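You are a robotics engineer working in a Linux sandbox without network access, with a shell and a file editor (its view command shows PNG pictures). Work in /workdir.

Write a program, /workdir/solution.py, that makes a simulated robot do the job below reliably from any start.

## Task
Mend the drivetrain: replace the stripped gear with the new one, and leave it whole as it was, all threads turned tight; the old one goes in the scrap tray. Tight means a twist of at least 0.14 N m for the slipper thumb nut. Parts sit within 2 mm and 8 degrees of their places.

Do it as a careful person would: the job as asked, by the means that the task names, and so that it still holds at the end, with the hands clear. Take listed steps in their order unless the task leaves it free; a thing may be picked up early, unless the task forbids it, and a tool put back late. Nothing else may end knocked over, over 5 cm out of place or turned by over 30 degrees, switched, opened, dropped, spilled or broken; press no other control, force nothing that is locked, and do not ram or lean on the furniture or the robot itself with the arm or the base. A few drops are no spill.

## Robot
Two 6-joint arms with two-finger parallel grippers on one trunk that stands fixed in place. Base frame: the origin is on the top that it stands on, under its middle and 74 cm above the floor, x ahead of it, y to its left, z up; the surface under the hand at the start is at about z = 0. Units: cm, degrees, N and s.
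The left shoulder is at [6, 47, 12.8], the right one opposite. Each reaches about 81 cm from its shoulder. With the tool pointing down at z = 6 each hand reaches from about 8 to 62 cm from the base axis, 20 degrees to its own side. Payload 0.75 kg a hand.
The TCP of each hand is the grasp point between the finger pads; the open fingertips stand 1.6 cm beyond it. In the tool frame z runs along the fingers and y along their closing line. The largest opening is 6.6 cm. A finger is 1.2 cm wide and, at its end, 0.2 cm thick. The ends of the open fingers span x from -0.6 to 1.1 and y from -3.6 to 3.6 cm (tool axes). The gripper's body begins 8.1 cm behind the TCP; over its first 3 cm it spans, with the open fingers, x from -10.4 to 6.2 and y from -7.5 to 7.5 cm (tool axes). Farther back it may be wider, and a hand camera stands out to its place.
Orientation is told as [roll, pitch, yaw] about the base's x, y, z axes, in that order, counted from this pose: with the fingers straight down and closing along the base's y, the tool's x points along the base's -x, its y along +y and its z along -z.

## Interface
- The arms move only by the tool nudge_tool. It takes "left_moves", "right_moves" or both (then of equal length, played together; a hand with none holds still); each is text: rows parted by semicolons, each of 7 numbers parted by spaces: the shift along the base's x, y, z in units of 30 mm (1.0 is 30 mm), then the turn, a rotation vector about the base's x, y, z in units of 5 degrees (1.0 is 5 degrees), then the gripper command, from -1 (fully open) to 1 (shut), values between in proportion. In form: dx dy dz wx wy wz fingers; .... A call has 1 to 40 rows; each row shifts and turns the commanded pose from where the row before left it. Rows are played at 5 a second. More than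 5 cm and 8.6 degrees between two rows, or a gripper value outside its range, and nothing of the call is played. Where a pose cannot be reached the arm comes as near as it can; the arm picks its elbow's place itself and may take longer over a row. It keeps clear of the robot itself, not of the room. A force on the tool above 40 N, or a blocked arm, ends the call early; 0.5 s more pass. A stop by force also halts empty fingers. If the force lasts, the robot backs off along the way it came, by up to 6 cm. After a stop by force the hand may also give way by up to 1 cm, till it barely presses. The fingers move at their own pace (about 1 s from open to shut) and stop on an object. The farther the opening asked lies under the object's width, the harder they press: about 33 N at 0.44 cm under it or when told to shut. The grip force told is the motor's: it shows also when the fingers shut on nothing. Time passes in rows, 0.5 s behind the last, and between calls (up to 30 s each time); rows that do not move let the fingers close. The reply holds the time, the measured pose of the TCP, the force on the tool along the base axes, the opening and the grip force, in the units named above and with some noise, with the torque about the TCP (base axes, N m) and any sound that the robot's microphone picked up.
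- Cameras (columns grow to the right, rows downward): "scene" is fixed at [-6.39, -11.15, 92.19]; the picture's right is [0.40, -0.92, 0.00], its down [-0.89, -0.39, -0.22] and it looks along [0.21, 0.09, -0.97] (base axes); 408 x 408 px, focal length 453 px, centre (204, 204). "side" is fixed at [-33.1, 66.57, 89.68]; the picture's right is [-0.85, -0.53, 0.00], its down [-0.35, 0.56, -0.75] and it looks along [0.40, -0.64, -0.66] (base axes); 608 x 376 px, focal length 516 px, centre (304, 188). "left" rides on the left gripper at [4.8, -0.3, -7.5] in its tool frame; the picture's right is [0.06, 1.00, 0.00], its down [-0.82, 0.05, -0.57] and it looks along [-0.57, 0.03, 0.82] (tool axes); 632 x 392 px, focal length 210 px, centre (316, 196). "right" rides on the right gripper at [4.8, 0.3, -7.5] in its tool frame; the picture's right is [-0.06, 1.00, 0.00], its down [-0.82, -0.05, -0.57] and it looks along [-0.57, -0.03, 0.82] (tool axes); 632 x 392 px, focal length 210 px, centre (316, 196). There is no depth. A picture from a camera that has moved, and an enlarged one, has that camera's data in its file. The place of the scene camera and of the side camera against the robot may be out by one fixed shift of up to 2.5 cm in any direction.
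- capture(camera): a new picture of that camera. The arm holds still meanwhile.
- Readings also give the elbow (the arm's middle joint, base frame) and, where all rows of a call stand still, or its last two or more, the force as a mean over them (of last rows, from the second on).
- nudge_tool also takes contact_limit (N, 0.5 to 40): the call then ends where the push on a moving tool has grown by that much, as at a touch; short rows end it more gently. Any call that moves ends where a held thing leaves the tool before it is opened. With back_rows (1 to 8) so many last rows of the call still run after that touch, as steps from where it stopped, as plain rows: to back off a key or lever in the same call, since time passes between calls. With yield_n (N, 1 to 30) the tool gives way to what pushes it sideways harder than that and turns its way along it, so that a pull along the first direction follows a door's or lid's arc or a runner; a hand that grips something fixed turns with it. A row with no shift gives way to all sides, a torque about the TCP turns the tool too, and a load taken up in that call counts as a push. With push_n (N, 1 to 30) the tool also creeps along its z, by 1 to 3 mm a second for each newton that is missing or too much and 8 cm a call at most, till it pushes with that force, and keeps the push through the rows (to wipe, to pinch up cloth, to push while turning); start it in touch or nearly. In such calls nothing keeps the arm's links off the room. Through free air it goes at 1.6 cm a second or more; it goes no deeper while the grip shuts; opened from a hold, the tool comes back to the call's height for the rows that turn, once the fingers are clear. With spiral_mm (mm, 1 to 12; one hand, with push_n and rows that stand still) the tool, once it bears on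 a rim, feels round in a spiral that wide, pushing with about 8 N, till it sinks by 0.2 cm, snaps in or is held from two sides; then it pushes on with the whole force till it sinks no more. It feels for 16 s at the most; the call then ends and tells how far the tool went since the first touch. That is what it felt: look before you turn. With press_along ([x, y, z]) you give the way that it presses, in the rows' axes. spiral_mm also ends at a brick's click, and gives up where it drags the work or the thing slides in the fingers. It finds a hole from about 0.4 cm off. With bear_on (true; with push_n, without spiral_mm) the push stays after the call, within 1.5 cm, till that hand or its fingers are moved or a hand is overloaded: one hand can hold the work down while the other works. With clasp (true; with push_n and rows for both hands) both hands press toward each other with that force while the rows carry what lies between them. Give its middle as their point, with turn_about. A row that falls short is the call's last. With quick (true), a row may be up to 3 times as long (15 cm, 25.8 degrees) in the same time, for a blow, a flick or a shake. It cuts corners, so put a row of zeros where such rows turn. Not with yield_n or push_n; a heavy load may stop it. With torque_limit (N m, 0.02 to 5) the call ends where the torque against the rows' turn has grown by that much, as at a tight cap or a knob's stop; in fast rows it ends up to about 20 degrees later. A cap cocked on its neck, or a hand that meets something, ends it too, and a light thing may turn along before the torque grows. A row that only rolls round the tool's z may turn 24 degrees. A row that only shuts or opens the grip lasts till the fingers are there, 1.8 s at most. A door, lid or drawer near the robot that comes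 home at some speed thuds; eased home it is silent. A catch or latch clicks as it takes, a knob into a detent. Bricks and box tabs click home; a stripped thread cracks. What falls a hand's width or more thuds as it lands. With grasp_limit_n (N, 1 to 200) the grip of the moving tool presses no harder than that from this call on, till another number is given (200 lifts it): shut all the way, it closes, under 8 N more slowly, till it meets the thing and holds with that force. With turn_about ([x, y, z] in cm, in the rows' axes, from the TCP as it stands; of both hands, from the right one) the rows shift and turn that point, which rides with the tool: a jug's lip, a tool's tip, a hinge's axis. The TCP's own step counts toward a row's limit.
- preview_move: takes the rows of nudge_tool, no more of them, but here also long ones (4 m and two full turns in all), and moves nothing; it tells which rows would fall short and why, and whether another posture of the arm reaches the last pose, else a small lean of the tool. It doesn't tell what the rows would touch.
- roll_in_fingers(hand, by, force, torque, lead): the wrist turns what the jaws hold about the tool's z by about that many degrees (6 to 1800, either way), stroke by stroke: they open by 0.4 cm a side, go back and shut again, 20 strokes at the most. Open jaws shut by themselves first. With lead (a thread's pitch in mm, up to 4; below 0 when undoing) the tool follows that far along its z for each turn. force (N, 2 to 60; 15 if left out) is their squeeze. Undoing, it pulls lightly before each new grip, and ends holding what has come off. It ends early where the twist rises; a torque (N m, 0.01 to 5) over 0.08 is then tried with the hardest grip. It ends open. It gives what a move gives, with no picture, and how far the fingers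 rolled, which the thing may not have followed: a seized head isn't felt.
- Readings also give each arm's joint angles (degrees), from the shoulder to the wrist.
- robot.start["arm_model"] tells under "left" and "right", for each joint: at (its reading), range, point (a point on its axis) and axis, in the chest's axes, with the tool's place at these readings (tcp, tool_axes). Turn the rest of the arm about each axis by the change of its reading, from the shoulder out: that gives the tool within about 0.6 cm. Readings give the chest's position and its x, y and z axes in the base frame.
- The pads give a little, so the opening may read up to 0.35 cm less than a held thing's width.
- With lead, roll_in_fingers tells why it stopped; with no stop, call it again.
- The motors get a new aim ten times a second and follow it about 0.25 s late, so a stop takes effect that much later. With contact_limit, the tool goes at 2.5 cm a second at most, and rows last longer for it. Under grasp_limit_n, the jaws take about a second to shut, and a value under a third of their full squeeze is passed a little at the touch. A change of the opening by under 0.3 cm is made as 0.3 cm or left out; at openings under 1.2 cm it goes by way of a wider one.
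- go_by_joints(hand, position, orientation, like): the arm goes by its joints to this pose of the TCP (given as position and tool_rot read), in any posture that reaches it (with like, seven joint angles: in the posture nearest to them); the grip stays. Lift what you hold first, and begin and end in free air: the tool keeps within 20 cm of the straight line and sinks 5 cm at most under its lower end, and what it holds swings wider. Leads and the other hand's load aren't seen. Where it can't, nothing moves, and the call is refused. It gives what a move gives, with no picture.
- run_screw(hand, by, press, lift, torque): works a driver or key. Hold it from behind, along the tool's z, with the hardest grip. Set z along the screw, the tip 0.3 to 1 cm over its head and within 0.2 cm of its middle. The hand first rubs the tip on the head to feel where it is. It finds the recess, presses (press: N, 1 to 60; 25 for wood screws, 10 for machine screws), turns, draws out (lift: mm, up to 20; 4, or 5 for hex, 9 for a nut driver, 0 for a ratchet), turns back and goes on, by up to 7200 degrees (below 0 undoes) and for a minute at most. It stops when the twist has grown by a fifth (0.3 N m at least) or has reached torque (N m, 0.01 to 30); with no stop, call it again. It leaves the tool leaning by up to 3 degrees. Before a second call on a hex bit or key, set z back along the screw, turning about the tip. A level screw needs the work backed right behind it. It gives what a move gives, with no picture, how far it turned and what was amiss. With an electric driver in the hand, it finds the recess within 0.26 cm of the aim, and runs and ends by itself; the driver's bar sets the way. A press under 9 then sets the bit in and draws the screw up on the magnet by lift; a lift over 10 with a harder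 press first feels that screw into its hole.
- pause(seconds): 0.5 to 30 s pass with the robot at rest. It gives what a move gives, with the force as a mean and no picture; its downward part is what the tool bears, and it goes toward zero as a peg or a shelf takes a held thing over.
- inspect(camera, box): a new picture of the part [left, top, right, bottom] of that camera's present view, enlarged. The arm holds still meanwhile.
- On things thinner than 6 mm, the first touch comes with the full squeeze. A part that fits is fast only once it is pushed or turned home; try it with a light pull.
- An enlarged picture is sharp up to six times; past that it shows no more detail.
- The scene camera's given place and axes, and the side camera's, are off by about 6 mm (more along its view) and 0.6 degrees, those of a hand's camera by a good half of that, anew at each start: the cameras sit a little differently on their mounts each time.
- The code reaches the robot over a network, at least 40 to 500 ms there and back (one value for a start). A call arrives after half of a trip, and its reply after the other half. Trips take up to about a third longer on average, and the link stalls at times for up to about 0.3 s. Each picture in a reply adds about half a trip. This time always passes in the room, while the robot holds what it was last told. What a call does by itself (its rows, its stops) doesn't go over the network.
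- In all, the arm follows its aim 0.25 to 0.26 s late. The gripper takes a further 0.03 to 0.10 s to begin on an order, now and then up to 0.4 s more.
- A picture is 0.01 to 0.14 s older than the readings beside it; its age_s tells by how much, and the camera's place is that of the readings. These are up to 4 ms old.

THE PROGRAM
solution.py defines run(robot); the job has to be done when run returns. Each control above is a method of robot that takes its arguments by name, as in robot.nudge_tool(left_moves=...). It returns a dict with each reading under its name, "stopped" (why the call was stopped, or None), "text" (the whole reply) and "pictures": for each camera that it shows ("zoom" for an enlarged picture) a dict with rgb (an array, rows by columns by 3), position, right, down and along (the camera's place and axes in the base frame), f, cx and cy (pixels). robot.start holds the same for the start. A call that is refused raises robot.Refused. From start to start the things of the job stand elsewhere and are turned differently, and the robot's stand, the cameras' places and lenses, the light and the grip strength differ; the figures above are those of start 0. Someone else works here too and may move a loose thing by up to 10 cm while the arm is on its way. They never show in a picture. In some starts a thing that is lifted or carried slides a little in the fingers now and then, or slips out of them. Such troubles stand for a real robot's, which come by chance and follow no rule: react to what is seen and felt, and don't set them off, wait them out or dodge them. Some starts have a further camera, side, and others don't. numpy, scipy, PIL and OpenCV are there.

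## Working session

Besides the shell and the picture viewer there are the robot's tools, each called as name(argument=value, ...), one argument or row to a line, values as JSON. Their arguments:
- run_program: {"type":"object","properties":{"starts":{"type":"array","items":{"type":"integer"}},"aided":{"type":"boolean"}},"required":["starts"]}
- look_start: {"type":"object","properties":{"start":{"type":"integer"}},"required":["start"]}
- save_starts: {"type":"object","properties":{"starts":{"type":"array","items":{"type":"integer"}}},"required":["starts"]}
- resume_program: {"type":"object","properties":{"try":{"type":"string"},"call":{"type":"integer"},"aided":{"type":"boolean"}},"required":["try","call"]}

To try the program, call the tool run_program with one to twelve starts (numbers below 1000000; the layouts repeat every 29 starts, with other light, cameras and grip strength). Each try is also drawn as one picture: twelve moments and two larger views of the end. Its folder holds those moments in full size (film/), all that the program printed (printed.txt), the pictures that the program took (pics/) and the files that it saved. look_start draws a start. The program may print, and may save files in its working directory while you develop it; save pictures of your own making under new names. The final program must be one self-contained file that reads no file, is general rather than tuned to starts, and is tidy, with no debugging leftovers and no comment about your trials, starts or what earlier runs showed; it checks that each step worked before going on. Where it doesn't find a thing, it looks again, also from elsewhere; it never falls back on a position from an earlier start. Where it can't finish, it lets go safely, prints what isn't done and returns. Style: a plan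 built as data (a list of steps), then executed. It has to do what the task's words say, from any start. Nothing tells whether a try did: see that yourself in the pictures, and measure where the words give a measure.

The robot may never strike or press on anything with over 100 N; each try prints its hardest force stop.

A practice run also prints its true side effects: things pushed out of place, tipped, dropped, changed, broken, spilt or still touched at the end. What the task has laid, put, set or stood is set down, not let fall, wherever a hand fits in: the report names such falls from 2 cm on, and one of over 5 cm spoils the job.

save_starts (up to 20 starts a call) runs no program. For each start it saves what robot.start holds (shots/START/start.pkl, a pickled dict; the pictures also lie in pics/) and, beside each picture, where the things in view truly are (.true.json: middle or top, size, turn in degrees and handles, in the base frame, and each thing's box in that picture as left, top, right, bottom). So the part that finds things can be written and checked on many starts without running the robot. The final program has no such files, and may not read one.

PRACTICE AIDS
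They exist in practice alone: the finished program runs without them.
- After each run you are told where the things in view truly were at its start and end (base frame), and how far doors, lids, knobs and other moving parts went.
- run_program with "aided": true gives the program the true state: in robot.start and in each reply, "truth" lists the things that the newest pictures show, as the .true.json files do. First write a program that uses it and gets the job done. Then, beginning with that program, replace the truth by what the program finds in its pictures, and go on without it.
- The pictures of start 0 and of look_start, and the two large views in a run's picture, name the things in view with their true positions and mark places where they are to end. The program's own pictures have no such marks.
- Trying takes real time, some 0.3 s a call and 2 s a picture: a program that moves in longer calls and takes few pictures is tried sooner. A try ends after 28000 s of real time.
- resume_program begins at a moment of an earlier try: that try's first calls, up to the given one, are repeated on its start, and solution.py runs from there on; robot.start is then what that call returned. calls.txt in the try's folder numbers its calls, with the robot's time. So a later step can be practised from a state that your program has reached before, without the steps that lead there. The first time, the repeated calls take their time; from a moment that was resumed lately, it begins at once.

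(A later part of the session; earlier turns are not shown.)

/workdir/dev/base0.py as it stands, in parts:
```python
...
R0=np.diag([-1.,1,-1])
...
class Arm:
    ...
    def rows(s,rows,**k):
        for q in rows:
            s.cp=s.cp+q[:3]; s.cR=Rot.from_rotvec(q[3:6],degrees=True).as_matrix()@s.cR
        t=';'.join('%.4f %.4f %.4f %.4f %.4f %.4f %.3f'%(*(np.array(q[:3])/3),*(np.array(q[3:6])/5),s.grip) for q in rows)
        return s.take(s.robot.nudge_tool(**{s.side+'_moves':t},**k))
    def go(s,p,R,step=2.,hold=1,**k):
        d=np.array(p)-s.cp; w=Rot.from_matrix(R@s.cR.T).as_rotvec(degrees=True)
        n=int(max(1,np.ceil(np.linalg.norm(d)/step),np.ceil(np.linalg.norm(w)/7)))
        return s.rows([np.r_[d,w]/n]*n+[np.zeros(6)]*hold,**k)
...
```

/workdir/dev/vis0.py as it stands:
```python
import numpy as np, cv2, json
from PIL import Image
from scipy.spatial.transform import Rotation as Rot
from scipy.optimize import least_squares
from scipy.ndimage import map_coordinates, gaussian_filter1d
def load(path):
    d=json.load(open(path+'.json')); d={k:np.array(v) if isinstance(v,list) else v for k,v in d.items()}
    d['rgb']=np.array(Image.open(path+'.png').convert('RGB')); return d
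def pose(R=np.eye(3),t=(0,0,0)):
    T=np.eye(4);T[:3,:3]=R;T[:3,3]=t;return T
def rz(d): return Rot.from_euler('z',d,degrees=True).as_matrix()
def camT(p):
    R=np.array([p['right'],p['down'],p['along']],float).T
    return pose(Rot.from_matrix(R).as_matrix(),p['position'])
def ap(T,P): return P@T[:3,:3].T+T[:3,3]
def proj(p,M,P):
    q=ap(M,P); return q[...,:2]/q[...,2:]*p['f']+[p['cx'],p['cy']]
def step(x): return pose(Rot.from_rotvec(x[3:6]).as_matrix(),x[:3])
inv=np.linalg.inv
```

View /workdir/dev/m.png

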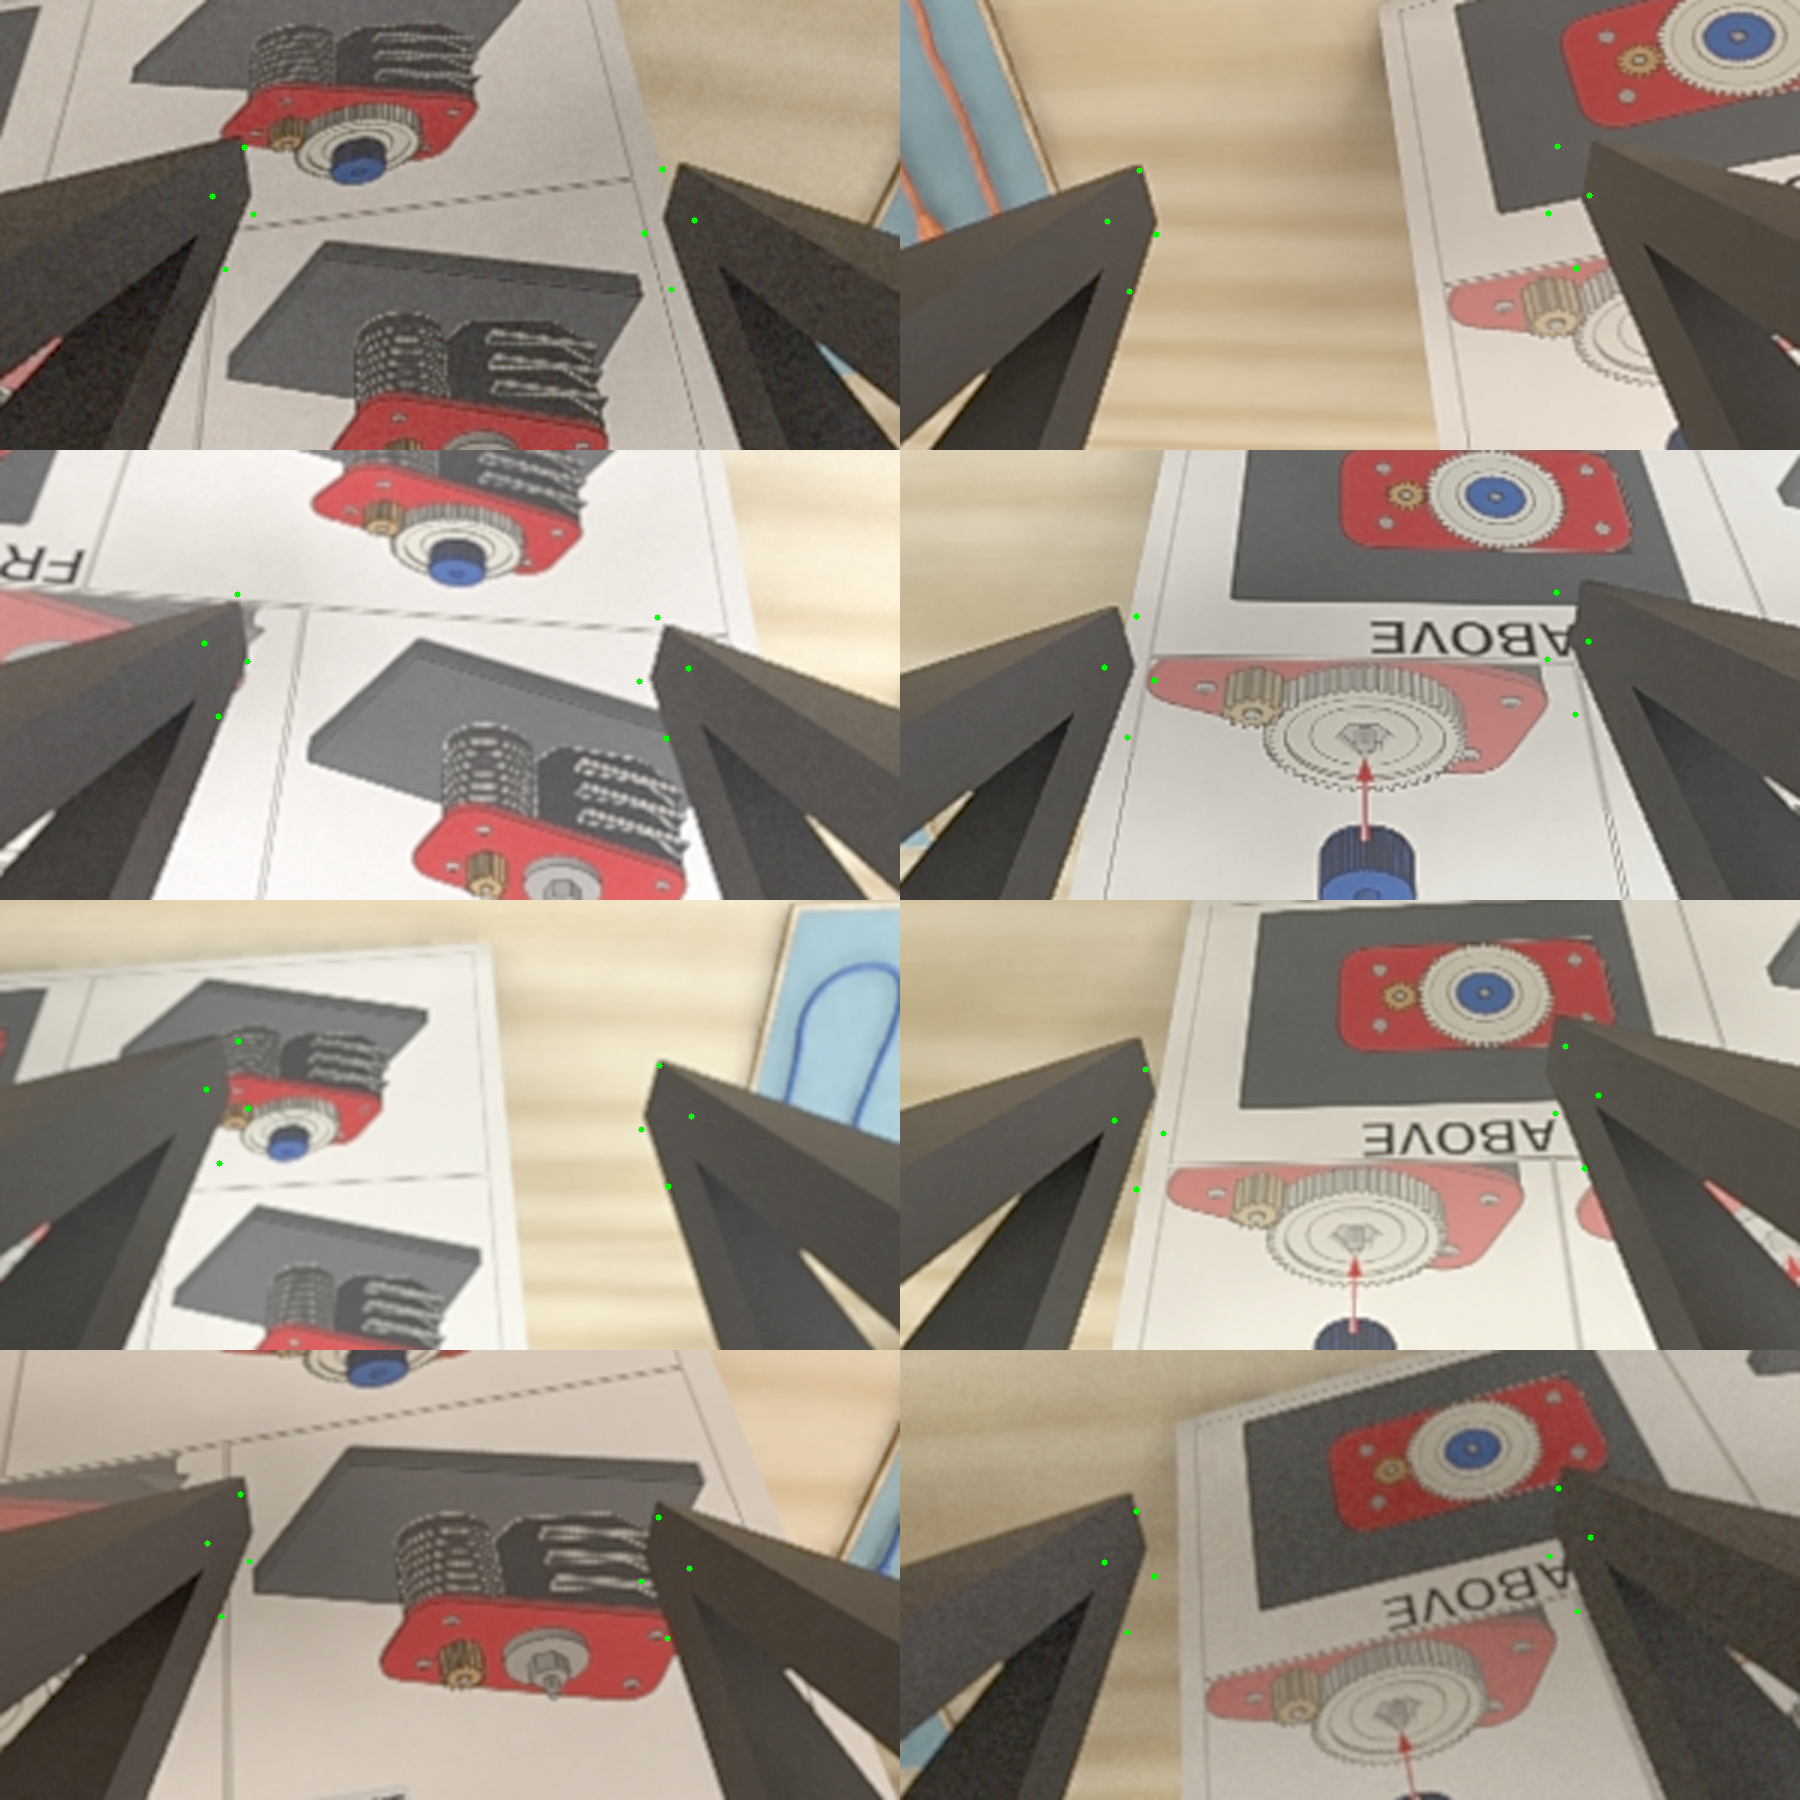

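```bash
cd /workdir/dev; cat > f2.py <<'E'
from trk0 import *
import pickle
np.set_printoptions(suppress=True,linewidth=200,precision=3)
MOUNT={s:pose(Rot.from_euler('xyz',[-35.11,0,90-k*3.43],degrees=True).as_matrix(),[4.79,-.28*k,-7.51]) for s,k in (('left',1),('right',-1))}
def fing(m):
    ax,bx,ay,cx,cy,dx,dy,th=m; P=[];T=[]
    for s in (1,-1):
        A=np.array([ax,s*ay,1.6]);B=np.array([bx,s*ay,1.6]);C=np.array([cx,s*cy,-2.5]);D=np.array([dx,s*dy,-.5]);A2=A+[0,s*th,0]
        for a,b,n,lo,hi in ((D,A2,14,0,.9),(A,B,10,.15,.85),(B,C,14,.05,1)):
            u=np.linspace(lo,hi,n)[:,None]; P.append(a+u*(b-a)); T.append(np.tile(s*(b-a)/np.linalg.norm(b-a),(n,1)))
    return np.vstack(P),np.vstack(T)
def meas(p,M,P,T,reach):
    uv=proj(p,M,P);t=proj(p,M,P+.01*T)-uv;t/=np.linalg.norm(t,axis=1)[:,None];n=np.c_[-t[:,1],t[:,0]]
    s=np.arange(-reach-2,reach+2.01,.5)
    xy=uv[:,None,None]+s[None,:,None,None]*n[:,None,None]+np.array([-1,0,1.])[None,None,:,None]*t[:,None,None]-.5
    prof=cv2.remap(p['rgb'][...,0].astype(np.float32),xy.reshape(len(P),-1,2).astype(np.float32),None,cv2.INTER_LINEAR).reshape(len(P),len(s),3).mean(2)
    g=gaussian_filter1d(prof,1.5,axis=1,order=1)[:,3:-3]; s=s[3:-3]
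    k=g.argmax(1); i=np.arange(len(P)); kk=np.clip(k,1,len(s)-2);a,b,c=g[i,kk-1],g[i,kk],g[i,kk+1]
    d=s[kk]+.25*(a-c)/np.minimum(a-2*b+c,-1e-6)
    return uv+d[:,None]*n,n,(k==kk)&(b>8)
D=[(s,pickle.load(open(f'../shots/{st}/start.pkl','rb'))['pictures'][s]) for st in range(40) for s in ('left','right')]
m=np.array([.6,-.4,3.42,-.6,3.42,1.2,4.3,.15]); X=np.zeros((len(D),6))
PR=np.r_[[1/.25]*3,[1/np.radians(.25)]*3]*.5
def Mof(s,x): return inv(MOUNT[s]@step(x))
for it,reach in enumerate((14,10,8,5,3,3,2,2)):
    P,T=fing(m); me=[]
    for i,(s,p) in enumerate(D):
        for _ in range(2):
            uv,n,ok=meas(p,Mof(s,X[i]),P,T,reach)
            X[i]=least_squares(lambda x:np.r_[((proj(p,Mof(s,x),P)-uv)*n).sum(1)[ok],x*PR],X[i],loss='cauchy',f_scale=max(.5,reach/5)).x
        me.append((uv,n,ok))
    def res(y):
        P,_=fing(y[:8]); r=[]
        for i,(s,p) in enumerate(D):
            uv,n,ok=me[i]; x=X[i]+np.r_[y[8:11],0,0,0]; r+=[((proj(p,Mof(s,x),P)-uv)*n).sum(1)[ok]]
        return np.concatenate(r+[(X[:,:3].mean(0)+y[8:11])*1000,[(y[4]-y[2])*100,(y[7]-.15)*100]])
    r=least_squares(res,np.r_[m,0,0,0],loss='soft_l1',f_scale=.5,max_nfev=20); m=r.x[:8]; X[:,:3]+=r.x[8:]
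    print(m,np.median(abs(r.fun)),X.mean(0),X[:,:3].std(0),np.degrees(X[:,3:]).std(0))
print(np.sort([m_[2].sum() for m_ in me])); print(X[:4]); print(np.sort(np.linalg.norm(X[:,:3],axis=1)))
print(ap(MOUNT['right']@inv(step(X[1]))@inv(MOUNT['right']),np.array([0,0,1.6])))
ims=[]
for i in range(6):
    s,p=D[i];k=3;x0,y0=166,120
    im=cv2.resize(p['rgb'][y0:y0+150,x0:x0+300],None,fx=k,fy=k,interpolation=cv2.INTER_CUBIC)
    for u in (proj(p,Mof(s,X[i]),P)-[x0,y0])*k: cv2.circle(im,tuple(u.astype(int).tolist()),2,(0,255,0),-1)
    ims.append(im)
Image.fromarray(np.vstack([np.hstack(ims[i:i+2]) for i in range(0,4,2)])).save('m.png')
E
time python3 f2.py
```

```text
[ 0.39  -0.613  3.317 -0.815  3.281  0.951  4.52   0.152] 0.3175443668285298 [-0.029 -0.371 -0.001 -0.08   0.004  0.001] [0.265 0.433 0.486] [1.926 1.35  0.944]
[ 0.348 -0.665  3.329 -0.878  3.279  0.929  4.51   0.147] 0.14583355397105965 [-0.019 -0.299 -0.    -0.076  0.003  0.002] [0.171 0.379 0.491] [1.543 0.948 0.779]
[ 0.281 -0.735  3.344 -0.955  3.285  0.875  4.461  0.148] 0.13321689851853846 [-0.012 -0.211 -0.    -0.073  0.002  0.001] [0.157 0.351 0.5  ] [1.335 0.889 0.742]
[ 0.167 -0.854  3.366 -1.025  3.276  0.803  4.327  0.15 ] 0.13428441459436924 [-0.001 -0.105 -0.    -0.072  0.002  0.001] [0.15  0.318 0.508] [1.122 0.863 0.692]
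[ 0.055 -0.973  3.388 -1.079  3.261  0.737  4.182  0.151] 0.11758118664561795 [-0.002 -0.001 -0.    -0.072  0.002  0.001] [0.143 0.321 0.513] [0.996 0.848 0.729]
[ 0.07  -0.957  3.385 -1.163  3.308  0.756  4.16   0.151] 0.08145409451345934 [ 0.005 -0.     0.    -0.07   0.001  0.002] [0.173 0.343 0.52 ] [1.096 0.855 0.917]
[ 0.077 -0.949  3.384 -1.235  3.346  0.766  4.142  0.151] 0.07659275664210047 [ 0.004 -0.    -0.    -0.07   0.001  0.002] [0.173 0.345 0.522] [1.052 0.8   0.932]
[ 0.086 -0.94   3.382 -1.293  3.378  0.776  4.129  0.15 ] 0.07473092562295931 [ 0.005 -0.     0.    -0.069  0.001  0.002] [0.174 0.343 0.523] [1.034 0.754 0.919]
[44 44 50 51 52 53 53 55 55 55 55 56 57 57 58 59 59 60 60 60 61 61 62 62 62 63 63 64 64 65 65 65 65 65 66 66 66 66 66 67 67 67 68 68 68 68 68 69 69 69 70 71 71 72 72 72 72 73 73 73 73 74 74 74 74 75
 75 75 75 75 75 76 76 76 76 76 76 76 76 76]
[[-0.022 -0.217  0.317 -0.071 -0.017 -0.009]
 [ 0.116 -0.166  0.431 -0.073 -0.026  0.036]
 [-0.116 -0.046 -0.111 -0.046 -0.001 -0.03 ]
 [-0.031 -0.256  0.871 -0.077  0.008  0.003]]
[0.066 0.094 0.128 0.131 0.142 0.151 0.167 0.186 0.209 0.212 0.237 0.239 0.24  0.243 0.251 0.261 0.262 0.264 0.275 0.275 0.284 0.293 0.302 0.303 0.309 0.311 0.326 0.328 0.332 0.35  0.352 0.363 0.384
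 0.386 0.4   0.401 0.403 0.406 0.412 0.435 0.436 0.444 0.451 0.466 0.469 0.475 0.476 0.482 0.494 0.502 0.514 0.525 0.526 0.543 0.57  0.583 0.598 0.635 0.649 0.651 0.688 0.732 0.737 0.77  0.773 0.775
 0.831 0.851 0.87  0.879 0.879 0.909 0.921 0.941 1.045 1.122 1.237 1.578 2.045 2.116]
[0.748 0.127 1.47 ]
real	0m6.641s
user	0m9.786s
sys	0m0.128s
```

View /workdir/dev/m.png

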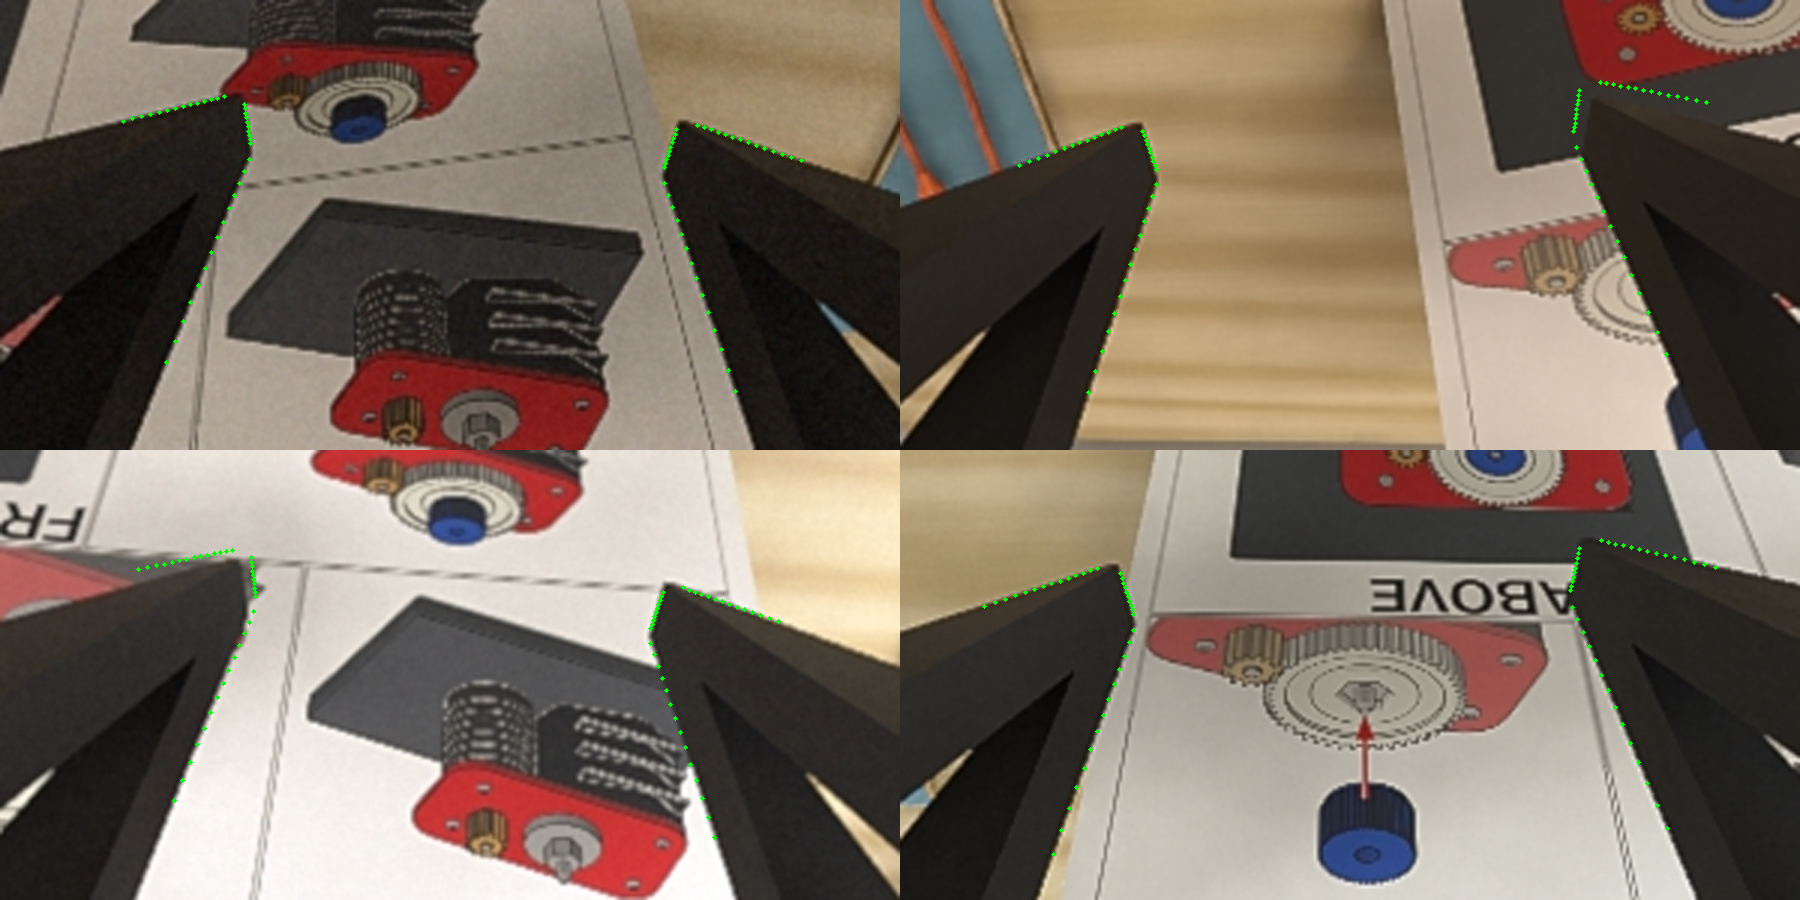

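```bash
cd /workdir/dev; python3 - <<'E'
s=open('f2.py').read()
a=s.index("m=np.array([.6"); b=s.index("print(np.sort([m_")
s=s[:a]+'''m=np.array([.68,-.36,3.4,-.7,3.4,1.3,4.2,.15]); X=np.zeros((len(D),6))
def Mof(s,x): return inv(MOUNT[s]@step(np.r_[x[:3],0,0,0]))
def grid(s,p,P,T):
    M=Mof(s,np.zeros(3)); uv=proj(p,M,P);t=proj(p,M,P+.01*T)-uv;t/=np.linalg.norm(t,axis=1)[:,None];n=np.c_[-t[:,1],t[:,0]]
    g=np.log(cv2.GaussianBlur(p['rgb'][...,0].astype(np.float32),(0,0),.8)+10)
    G=np.stack(np.meshgrid(*[np.arange(-.8,.81,.05)]*2,np.arange(-.8,.81,.2)),-1).reshape(-1,3)
    q=ap(M,P)[None]-G[:,None]; u=q[...,:2]/q[...,2:]*p['f']+[p['cx']-.5,p['cy']-.5]
    f=lambda u:cv2.remap(g,u.astype(np.float32),None,cv2.INTER_LINEAR)
    sc=np.clip(f(u+1.5*n)-f(u-1.5*n),0,.4).mean(1); return G[sc.argmax()]
for it,reach in enumerate((4,4,3,3,2,2)):
    P,T=fing(m); me=[]
    for i,(s,p) in enumerate(D):
        if it<3: X[i,:3]=grid(s,p,P,T)
        for _ in range(2):
            uv,n,ok=meas(p,Mof(s,X[i]),P,T,reach)
            X[i,:3]=least_squares(lambda x:((proj(p,Mof(s,x),P)-uv)*n).sum(1)[ok],X[i,:3],loss='cauchy',f_scale=max(.5,reach/5)).x
        me.append((uv,n,ok))
    def res(y):
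        P,_=fing(y[:8]); r=[];Y=X[:,:3]+y[8:].reshape(-1,3)
        for i,(s,p) in enumerate(D):
            uv,n,ok=me[i]; r+=[((proj(p,Mof(s,Y[i]),P)-uv)*n).sum(1)[ok]]
        return np.concatenate(r+[np.repeat(Y.mean(0)*100,100),[(y[4]-y[2])*100,(y[7]-.15)*100,(y[6]-4.2)*100]])
    r=least_squares(res,np.r_[m,np.zeros(240)],loss='soft_l1',f_scale=.5,max_nfev=6); m=r.x[:8]; X[:,:3]+=r.x[8:].reshape(-1,3)
    print(m,np.median(abs(r.fun)),X.mean(0),X[:,:3].std(0))
P,T=fing(m)
'''+s[b:]
open('f2.py','w').write(s)
E
time python3 f2.py
```

```text
[ 0.765 -0.265  3.405 -0.808  3.355  1.27   4.202  0.158] 0.2334030316031429 [ 0.01   0.116 -0.26   0.     0.     0.   ] [0.213 0.212 0.419]
[ 0.837 -0.157  3.32  -1.213  3.518  1.316  4.204  0.151] 0.16514935792444838 [ 0.009  0.008 -0.045  0.     0.     0.   ] [0.212 0.218 0.402]
[ 0.835 -0.154  3.303 -1.28   3.533  1.309  4.203  0.15 ] 0.15579154084733943 [0.01  0.    0.001 0.    0.    0.   ] [0.209 0.216 0.407]
[ 0.836 -0.153  3.303 -1.436  3.614  1.309  4.207  0.151] 0.14844837704718367 [ 0.01 -0.    0.    0.    0.    0.  ] [0.211 0.218 0.409]
[ 0.835 -0.154  3.303 -1.45   3.622  1.308  4.206  0.151] 0.14694387896818023 [ 0.01 -0.    0.    0.    0.    0.  ] [0.211 0.218 0.409]
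[ 0.835 -0.153  3.303 -1.45   3.621  1.309  4.206  0.151] 0.14665164198234926 [ 0.01 -0.    0.    0.    0.    0.  ] [0.211 0.218 0.409]
[34 37 42 45 50 53 54 55 56 57 57 59 59 61 61 61 62 62 62 62 63 63 63 63 64 65 65 65 65 65 65 66 67 67 67 68 68 68 68 68 68 68 69 69 69 69 70 70 71 72 72 72 72 72 72 73 73 73 73 73 73 74 74 74 75 75
 75 75 75 75 75 75 76 76 76 76 76 76 76 76]
[[-0.153 -0.173  0.198  0.     0.     0.   ]
 [-0.247 -0.272  0.483  0.     0.     0.   ]
 [-0.036 -0.326 -0.06   0.     0.     0.   ]
 [ 0.014 -0.188  0.741  0.     0.     0.   ]]
[0.125 0.149 0.157 0.159 0.16  0.165 0.178 0.184 0.214 0.215 0.223 0.233 0.252 0.262 0.263 0.274 0.275 0.277 0.285 0.288 0.298 0.3   0.304 0.318 0.333 0.341 0.35  0.35  0.351 0.361 0.364 0.383 0.386
 0.389 0.399 0.409 0.41  0.412 0.418 0.421 0.431 0.436 0.449 0.454 0.463 0.474 0.477 0.486 0.486 0.488 0.497 0.523 0.552 0.555 0.563 0.589 0.594 0.607 0.613 0.62  0.623 0.639 0.641 0.671 0.718 0.723
 0.733 0.733 0.736 0.744 0.746 0.762 0.764 0.764 0.782 0.795 0.85  0.856 0.891 0.98 ]
[0.04  0.25  1.048]
real	0m23.510s
user	0m29.176s
sys	0m0.640s
```

```bash
cd /workdir; cat dev/base0.py > solution.py; cat >> solution.py <<'E'
def run(robot):
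    log=[]; a=Arm(robot,'right',log); b=Arm(robot,'left',log)
    b.go([20,30,25],R0); print(b.r['stopped'])
    a.go([19,-1,16],R0); a.go([19,-1,16],R0)
    rec=[]
    def do(v,n,tag):
        for i in range(n):
            r=a.rows([np.array(v,float),np.zeros(6),np.zeros(6)])
            if r['stopped']: print(tag,r['stopped'])
            rec.append(dict(tag=tag,cp=a.cp.copy(),cR=a.cR.copy(),r={k:v for k,v in r.items() if k!='truth'}))
    u=np.array([13,46,0])/np.hypot(13,46); t=np.array([u[1],-u[0],0])
    for tag,v in (('z',[0,0,.15,0,0,0]),('rad',[*(u*.1),0,0,0]),('tan',[*(t*.1),0,0,0]),('tilt',[0,0,0,*(u*.4)]),('roll',[0,0,0,0,0,.4])):
        v=np.array(v); do(v,10,tag); do(-v,20,tag); do(v,10,tag)
    P=[]
    for i in range(3):
        r=robot.pause(seconds=2); rec.append(dict(tag='pause',cp=a.cp.copy(),cR=a.cR.copy(),r=r))
        P.append((r,robot.capture(camera='right')['pictures']['right']))
    pickle.dump((robot.start,rec,P),open('rec.pkl','wb'))
E
```

```text
(no output)
```

run_program(
  starts=[1],
)

```text
start 1: the program ran to its end; ended at 311 s after 209 calls; force stops 0; side effects: none; picture: runs/007_start1/film.png
truly, at the start (base frame, cm): motor unit middle [18.5, -1.9, 4.5], turned -109.0 degrees; new gear middle [16.5, 20.3, 1.9], turned -94.0 degrees; slipper thumb nut middle [19.0, -0.4, 9.2], turned -109.0 degrees; stripped gear middle [19.0, -0.4, 8.0], turned -109.0 degrees; scrap top [12.5, -26.3, 0.4], turned -102.0 degrees; leaflet middle [39.6, -1.0, 13.3], turned -92.0 degrees; spares board middle [14.0, 20.5, 1.0], turned -94.0 degrees; scrap tray middle [12.5, -26.3, 1.4], turned -102.0 degrees; blue phase lead middle [40.4, 41.7, 1.0]; orange phase lead middle [40.3, -45.9, 1.0]; blue bullet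 plug middle [49.5, 39.5, 1.3], turned -90.0 degrees; second lead board middle [42.8, -45.9, 0.4], turned -90.0 degrees; blue bullet plug middle [49.5, 43.9, 1.3], turned -90.0 degrees; first lead board middle [42.8, 46.2, 0.4], turned -90.0 degrees
truly, at the end (base frame, cm): motor unit middle [18.5, -1.9, 4.5], turned -109.0 degrees; new gear middle [16.5, 20.3, 1.9], turned -94.0 degrees; slipper thumb nut middle [19.0, -0.4, 9.2], turned -109.0 degrees; stripped gear middle [19.0, -0.4, 8.0], turned -109.0 degrees; scrap top [12.5, -26.3, 0.4], turned -102.0 degrees; leaflet middle [39.6, -1.0, 13.3], turned -92.0 degrees; spares board middle [14.0, 20.5, 1.0], turned -94.0 degrees; scrap tray middle [12.5, -26.3, 1.4], turned -102.0 degrees; blue phase lead middle [40.4, 41.7, 1.0]; first lead board middle [42.8, 46.2, 0.4], turned -90.0 degrees; yellow phase lead middle [40.3, 50.7, 1.0]; blue bullet plug middle [49.5, 39.5, 1.3], turned -90.0 degrees; blue bullet plug middle [49.5, 43.9, 1.3], turned -90.0 degrees; yellow bullet plug middle [49.5, 48.5, 1.3], turned -90.0 degrees; yellow bullet plug middle [49.5, 52.9, 1.3], turned -90.0 degrees
None
```

```bash
cd /workdir/dev; cat > plot.py <<'E'
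import numpy as np, cv2
COL=[(200,0,0),(0,150,0),(0,0,220),(200,120,0),(150,0,150),(0,150,150),(0,0,0)]
def panel(series,title='',w=1500,h=170,x=None):
    im=np.full((h,w,3),255,np.uint8); a=np.concatenate([np.ravel(s) for s in series]); lo,hi=np.nanmin(a),np.nanmax(a); hi+=1e-9
    for k,s in enumerate(series):
        xx=np.linspace(60,w-5,len(s)); yy=h-8-(np.array(s)-lo)/(hi-lo)*(h-20)
        cv2.polylines(im,[np.c_[xx,yy].astype(np.int32)],False,COL[k%7],1,cv2.LINE_AA)
    if lo<0<hi: y=int(h-8+lo/(hi-lo)*(h-20)); cv2.line(im,(60,y),(w,y),(180,180,180))
    for t,y in (('%.2f'%hi,14),(title,h//2),('%.2f'%lo,h-4)): cv2.putText(im,t,(2,y),0,.45,(0,0,0),1,cv2.LINE_AA)
    im[-1]=0; return im
E
cat > j1.py <<'E'
from vis0 import *; from plot import *
import pickle
np.set_printoptions(suppress=True,linewidth=200,precision=3)
R0=np.diag([-1.,1,-1])
start,rec,P=pickle.load(open('../runs/007_start1/rec.pkl','rb'))
def toolT(r,s='right'): return pose(Rot.from_euler('xyz',r[s+'_tool_rot'],degrees=True).as_matrix()@R0,r[s+'_position'])
for r,p in [(start,start['pictures']['right'])]+P:
    X=inv(toolT(r))@camT(p); print(X[:3,3],Rot.from_matrix(X[:3,:3]).as_euler('xyz',degrees=True))
am=start['arm_model']['right']; J=[0,1,3,4,5,6]
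def fk(q):
    T=pose(t=start['chest position']); ax=[]
    for j,v in zip(J,q):
        a,p=np.array(am['axis'][j]),np.array(am['point'][j]); a=a/np.linalg.norm(a); ax.append((T[:3,:3]@a,ap(T,p)))
        R=Rot.from_rotvec(a*np.radians(v-am['at'][j])).as_matrix(); T=T@pose(R,p-R@p)
    T=T@pose(Rot.from_matrix(np.array(am['tool_axes']).T).as_matrix(),am['tcp'])
    return T,np.array([np.r_[np.cross(a,T[:3,3]-p)*np.pi/180,a] for a,p in ax]).T
def ik(T,q):
    q=np.array(q,float)
    for i in range(5):
        F,Jm=fk(q); q+=np.linalg.solve(Jm,np.r_[T[:3,3]-F[:3,3],Rot.from_matrix(T[:3,:3]@F[:3,:3].T).as_rotvec(degrees=True)])
    return q
Q=[];QC=[];QR=[];TAU=[]
for e in rec:
    r=e['r'];q=np.array(r['right_joint angles'])[J]; QR.append(q); Q.append(ik(toolT(r),q)); QC.append(ik(pose(e['cR'],e['cp']),q))
    Jm=fk(q)[1]; TAU.append(Jm.T@np.r_[np.array(r.get('right_mean force',r['right_ft_force']))*.01*180/np.pi,r['right_moment']])
Q,QC,QR,TAU=map(np.array,(Q,QC,QR,TAU)); print((Q-QR).mean(0),(Q-QR).std(0)); print(fk(Q[0])[1])
Image.fromarray(np.vstack([panel([QC[:,j]-Q[0,j],Q[:,j]-Q[0,j],QC[:,j]-Q[:,j],TAU[:,j]*.1],'J%d'%(j+1),h=200) for j in range(6)])).save('m.png')
for j in range(6): print(j,np.polyfit(QC[:,j]-Q[:,j],TAU[:,j],1),np.corrcoef(QC[:,j]-Q[:,j],TAU[:,j])[0,1])
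E
python3 j1.py
```

```text
[ 4.783  0.363 -7.514] [-35.125  -0.058  93.529]
[ 4.769  0.338 -7.507] [-35.135  -0.052  93.499]
[ 4.759  0.335 -7.517] [-35.121   0.033  93.502]
[ 4.769  0.334 -7.517] [-35.115   0.018  93.505]
[ 0.017  0.004 -0.003  0.022 -0.004  0.013] [0.029 0.042 0.064 0.045 0.058 0.038]
[[-0.799  0.015 -0.102 -0.335 -0.094  0.   ]
 [ 0.225  0.055 -0.365  0.094 -0.336 -0.   ]
 [ 0.    -0.83  -0.521 -0.002  0.001  0.   ]
 [ 0.    -0.963 -0.963  0.269 -0.963  0.003]
 [ 0.     0.269  0.269  0.961  0.269 -0.005]
 [ 1.     0.    -0.    -0.057 -0.004 -1.   ]]
0 [-0.604 -0.133] -0.6398118875023262
1 [0.784 0.164] 0.28664968855100725
2 [-5.097 -0.437] -0.7181447318874435
3 [-0.096  0.054] -0.22353318020060617
4 [3.516 0.671] 0.44591444404927966
5 [-0.08  -0.031] -0.4875712064346636
```

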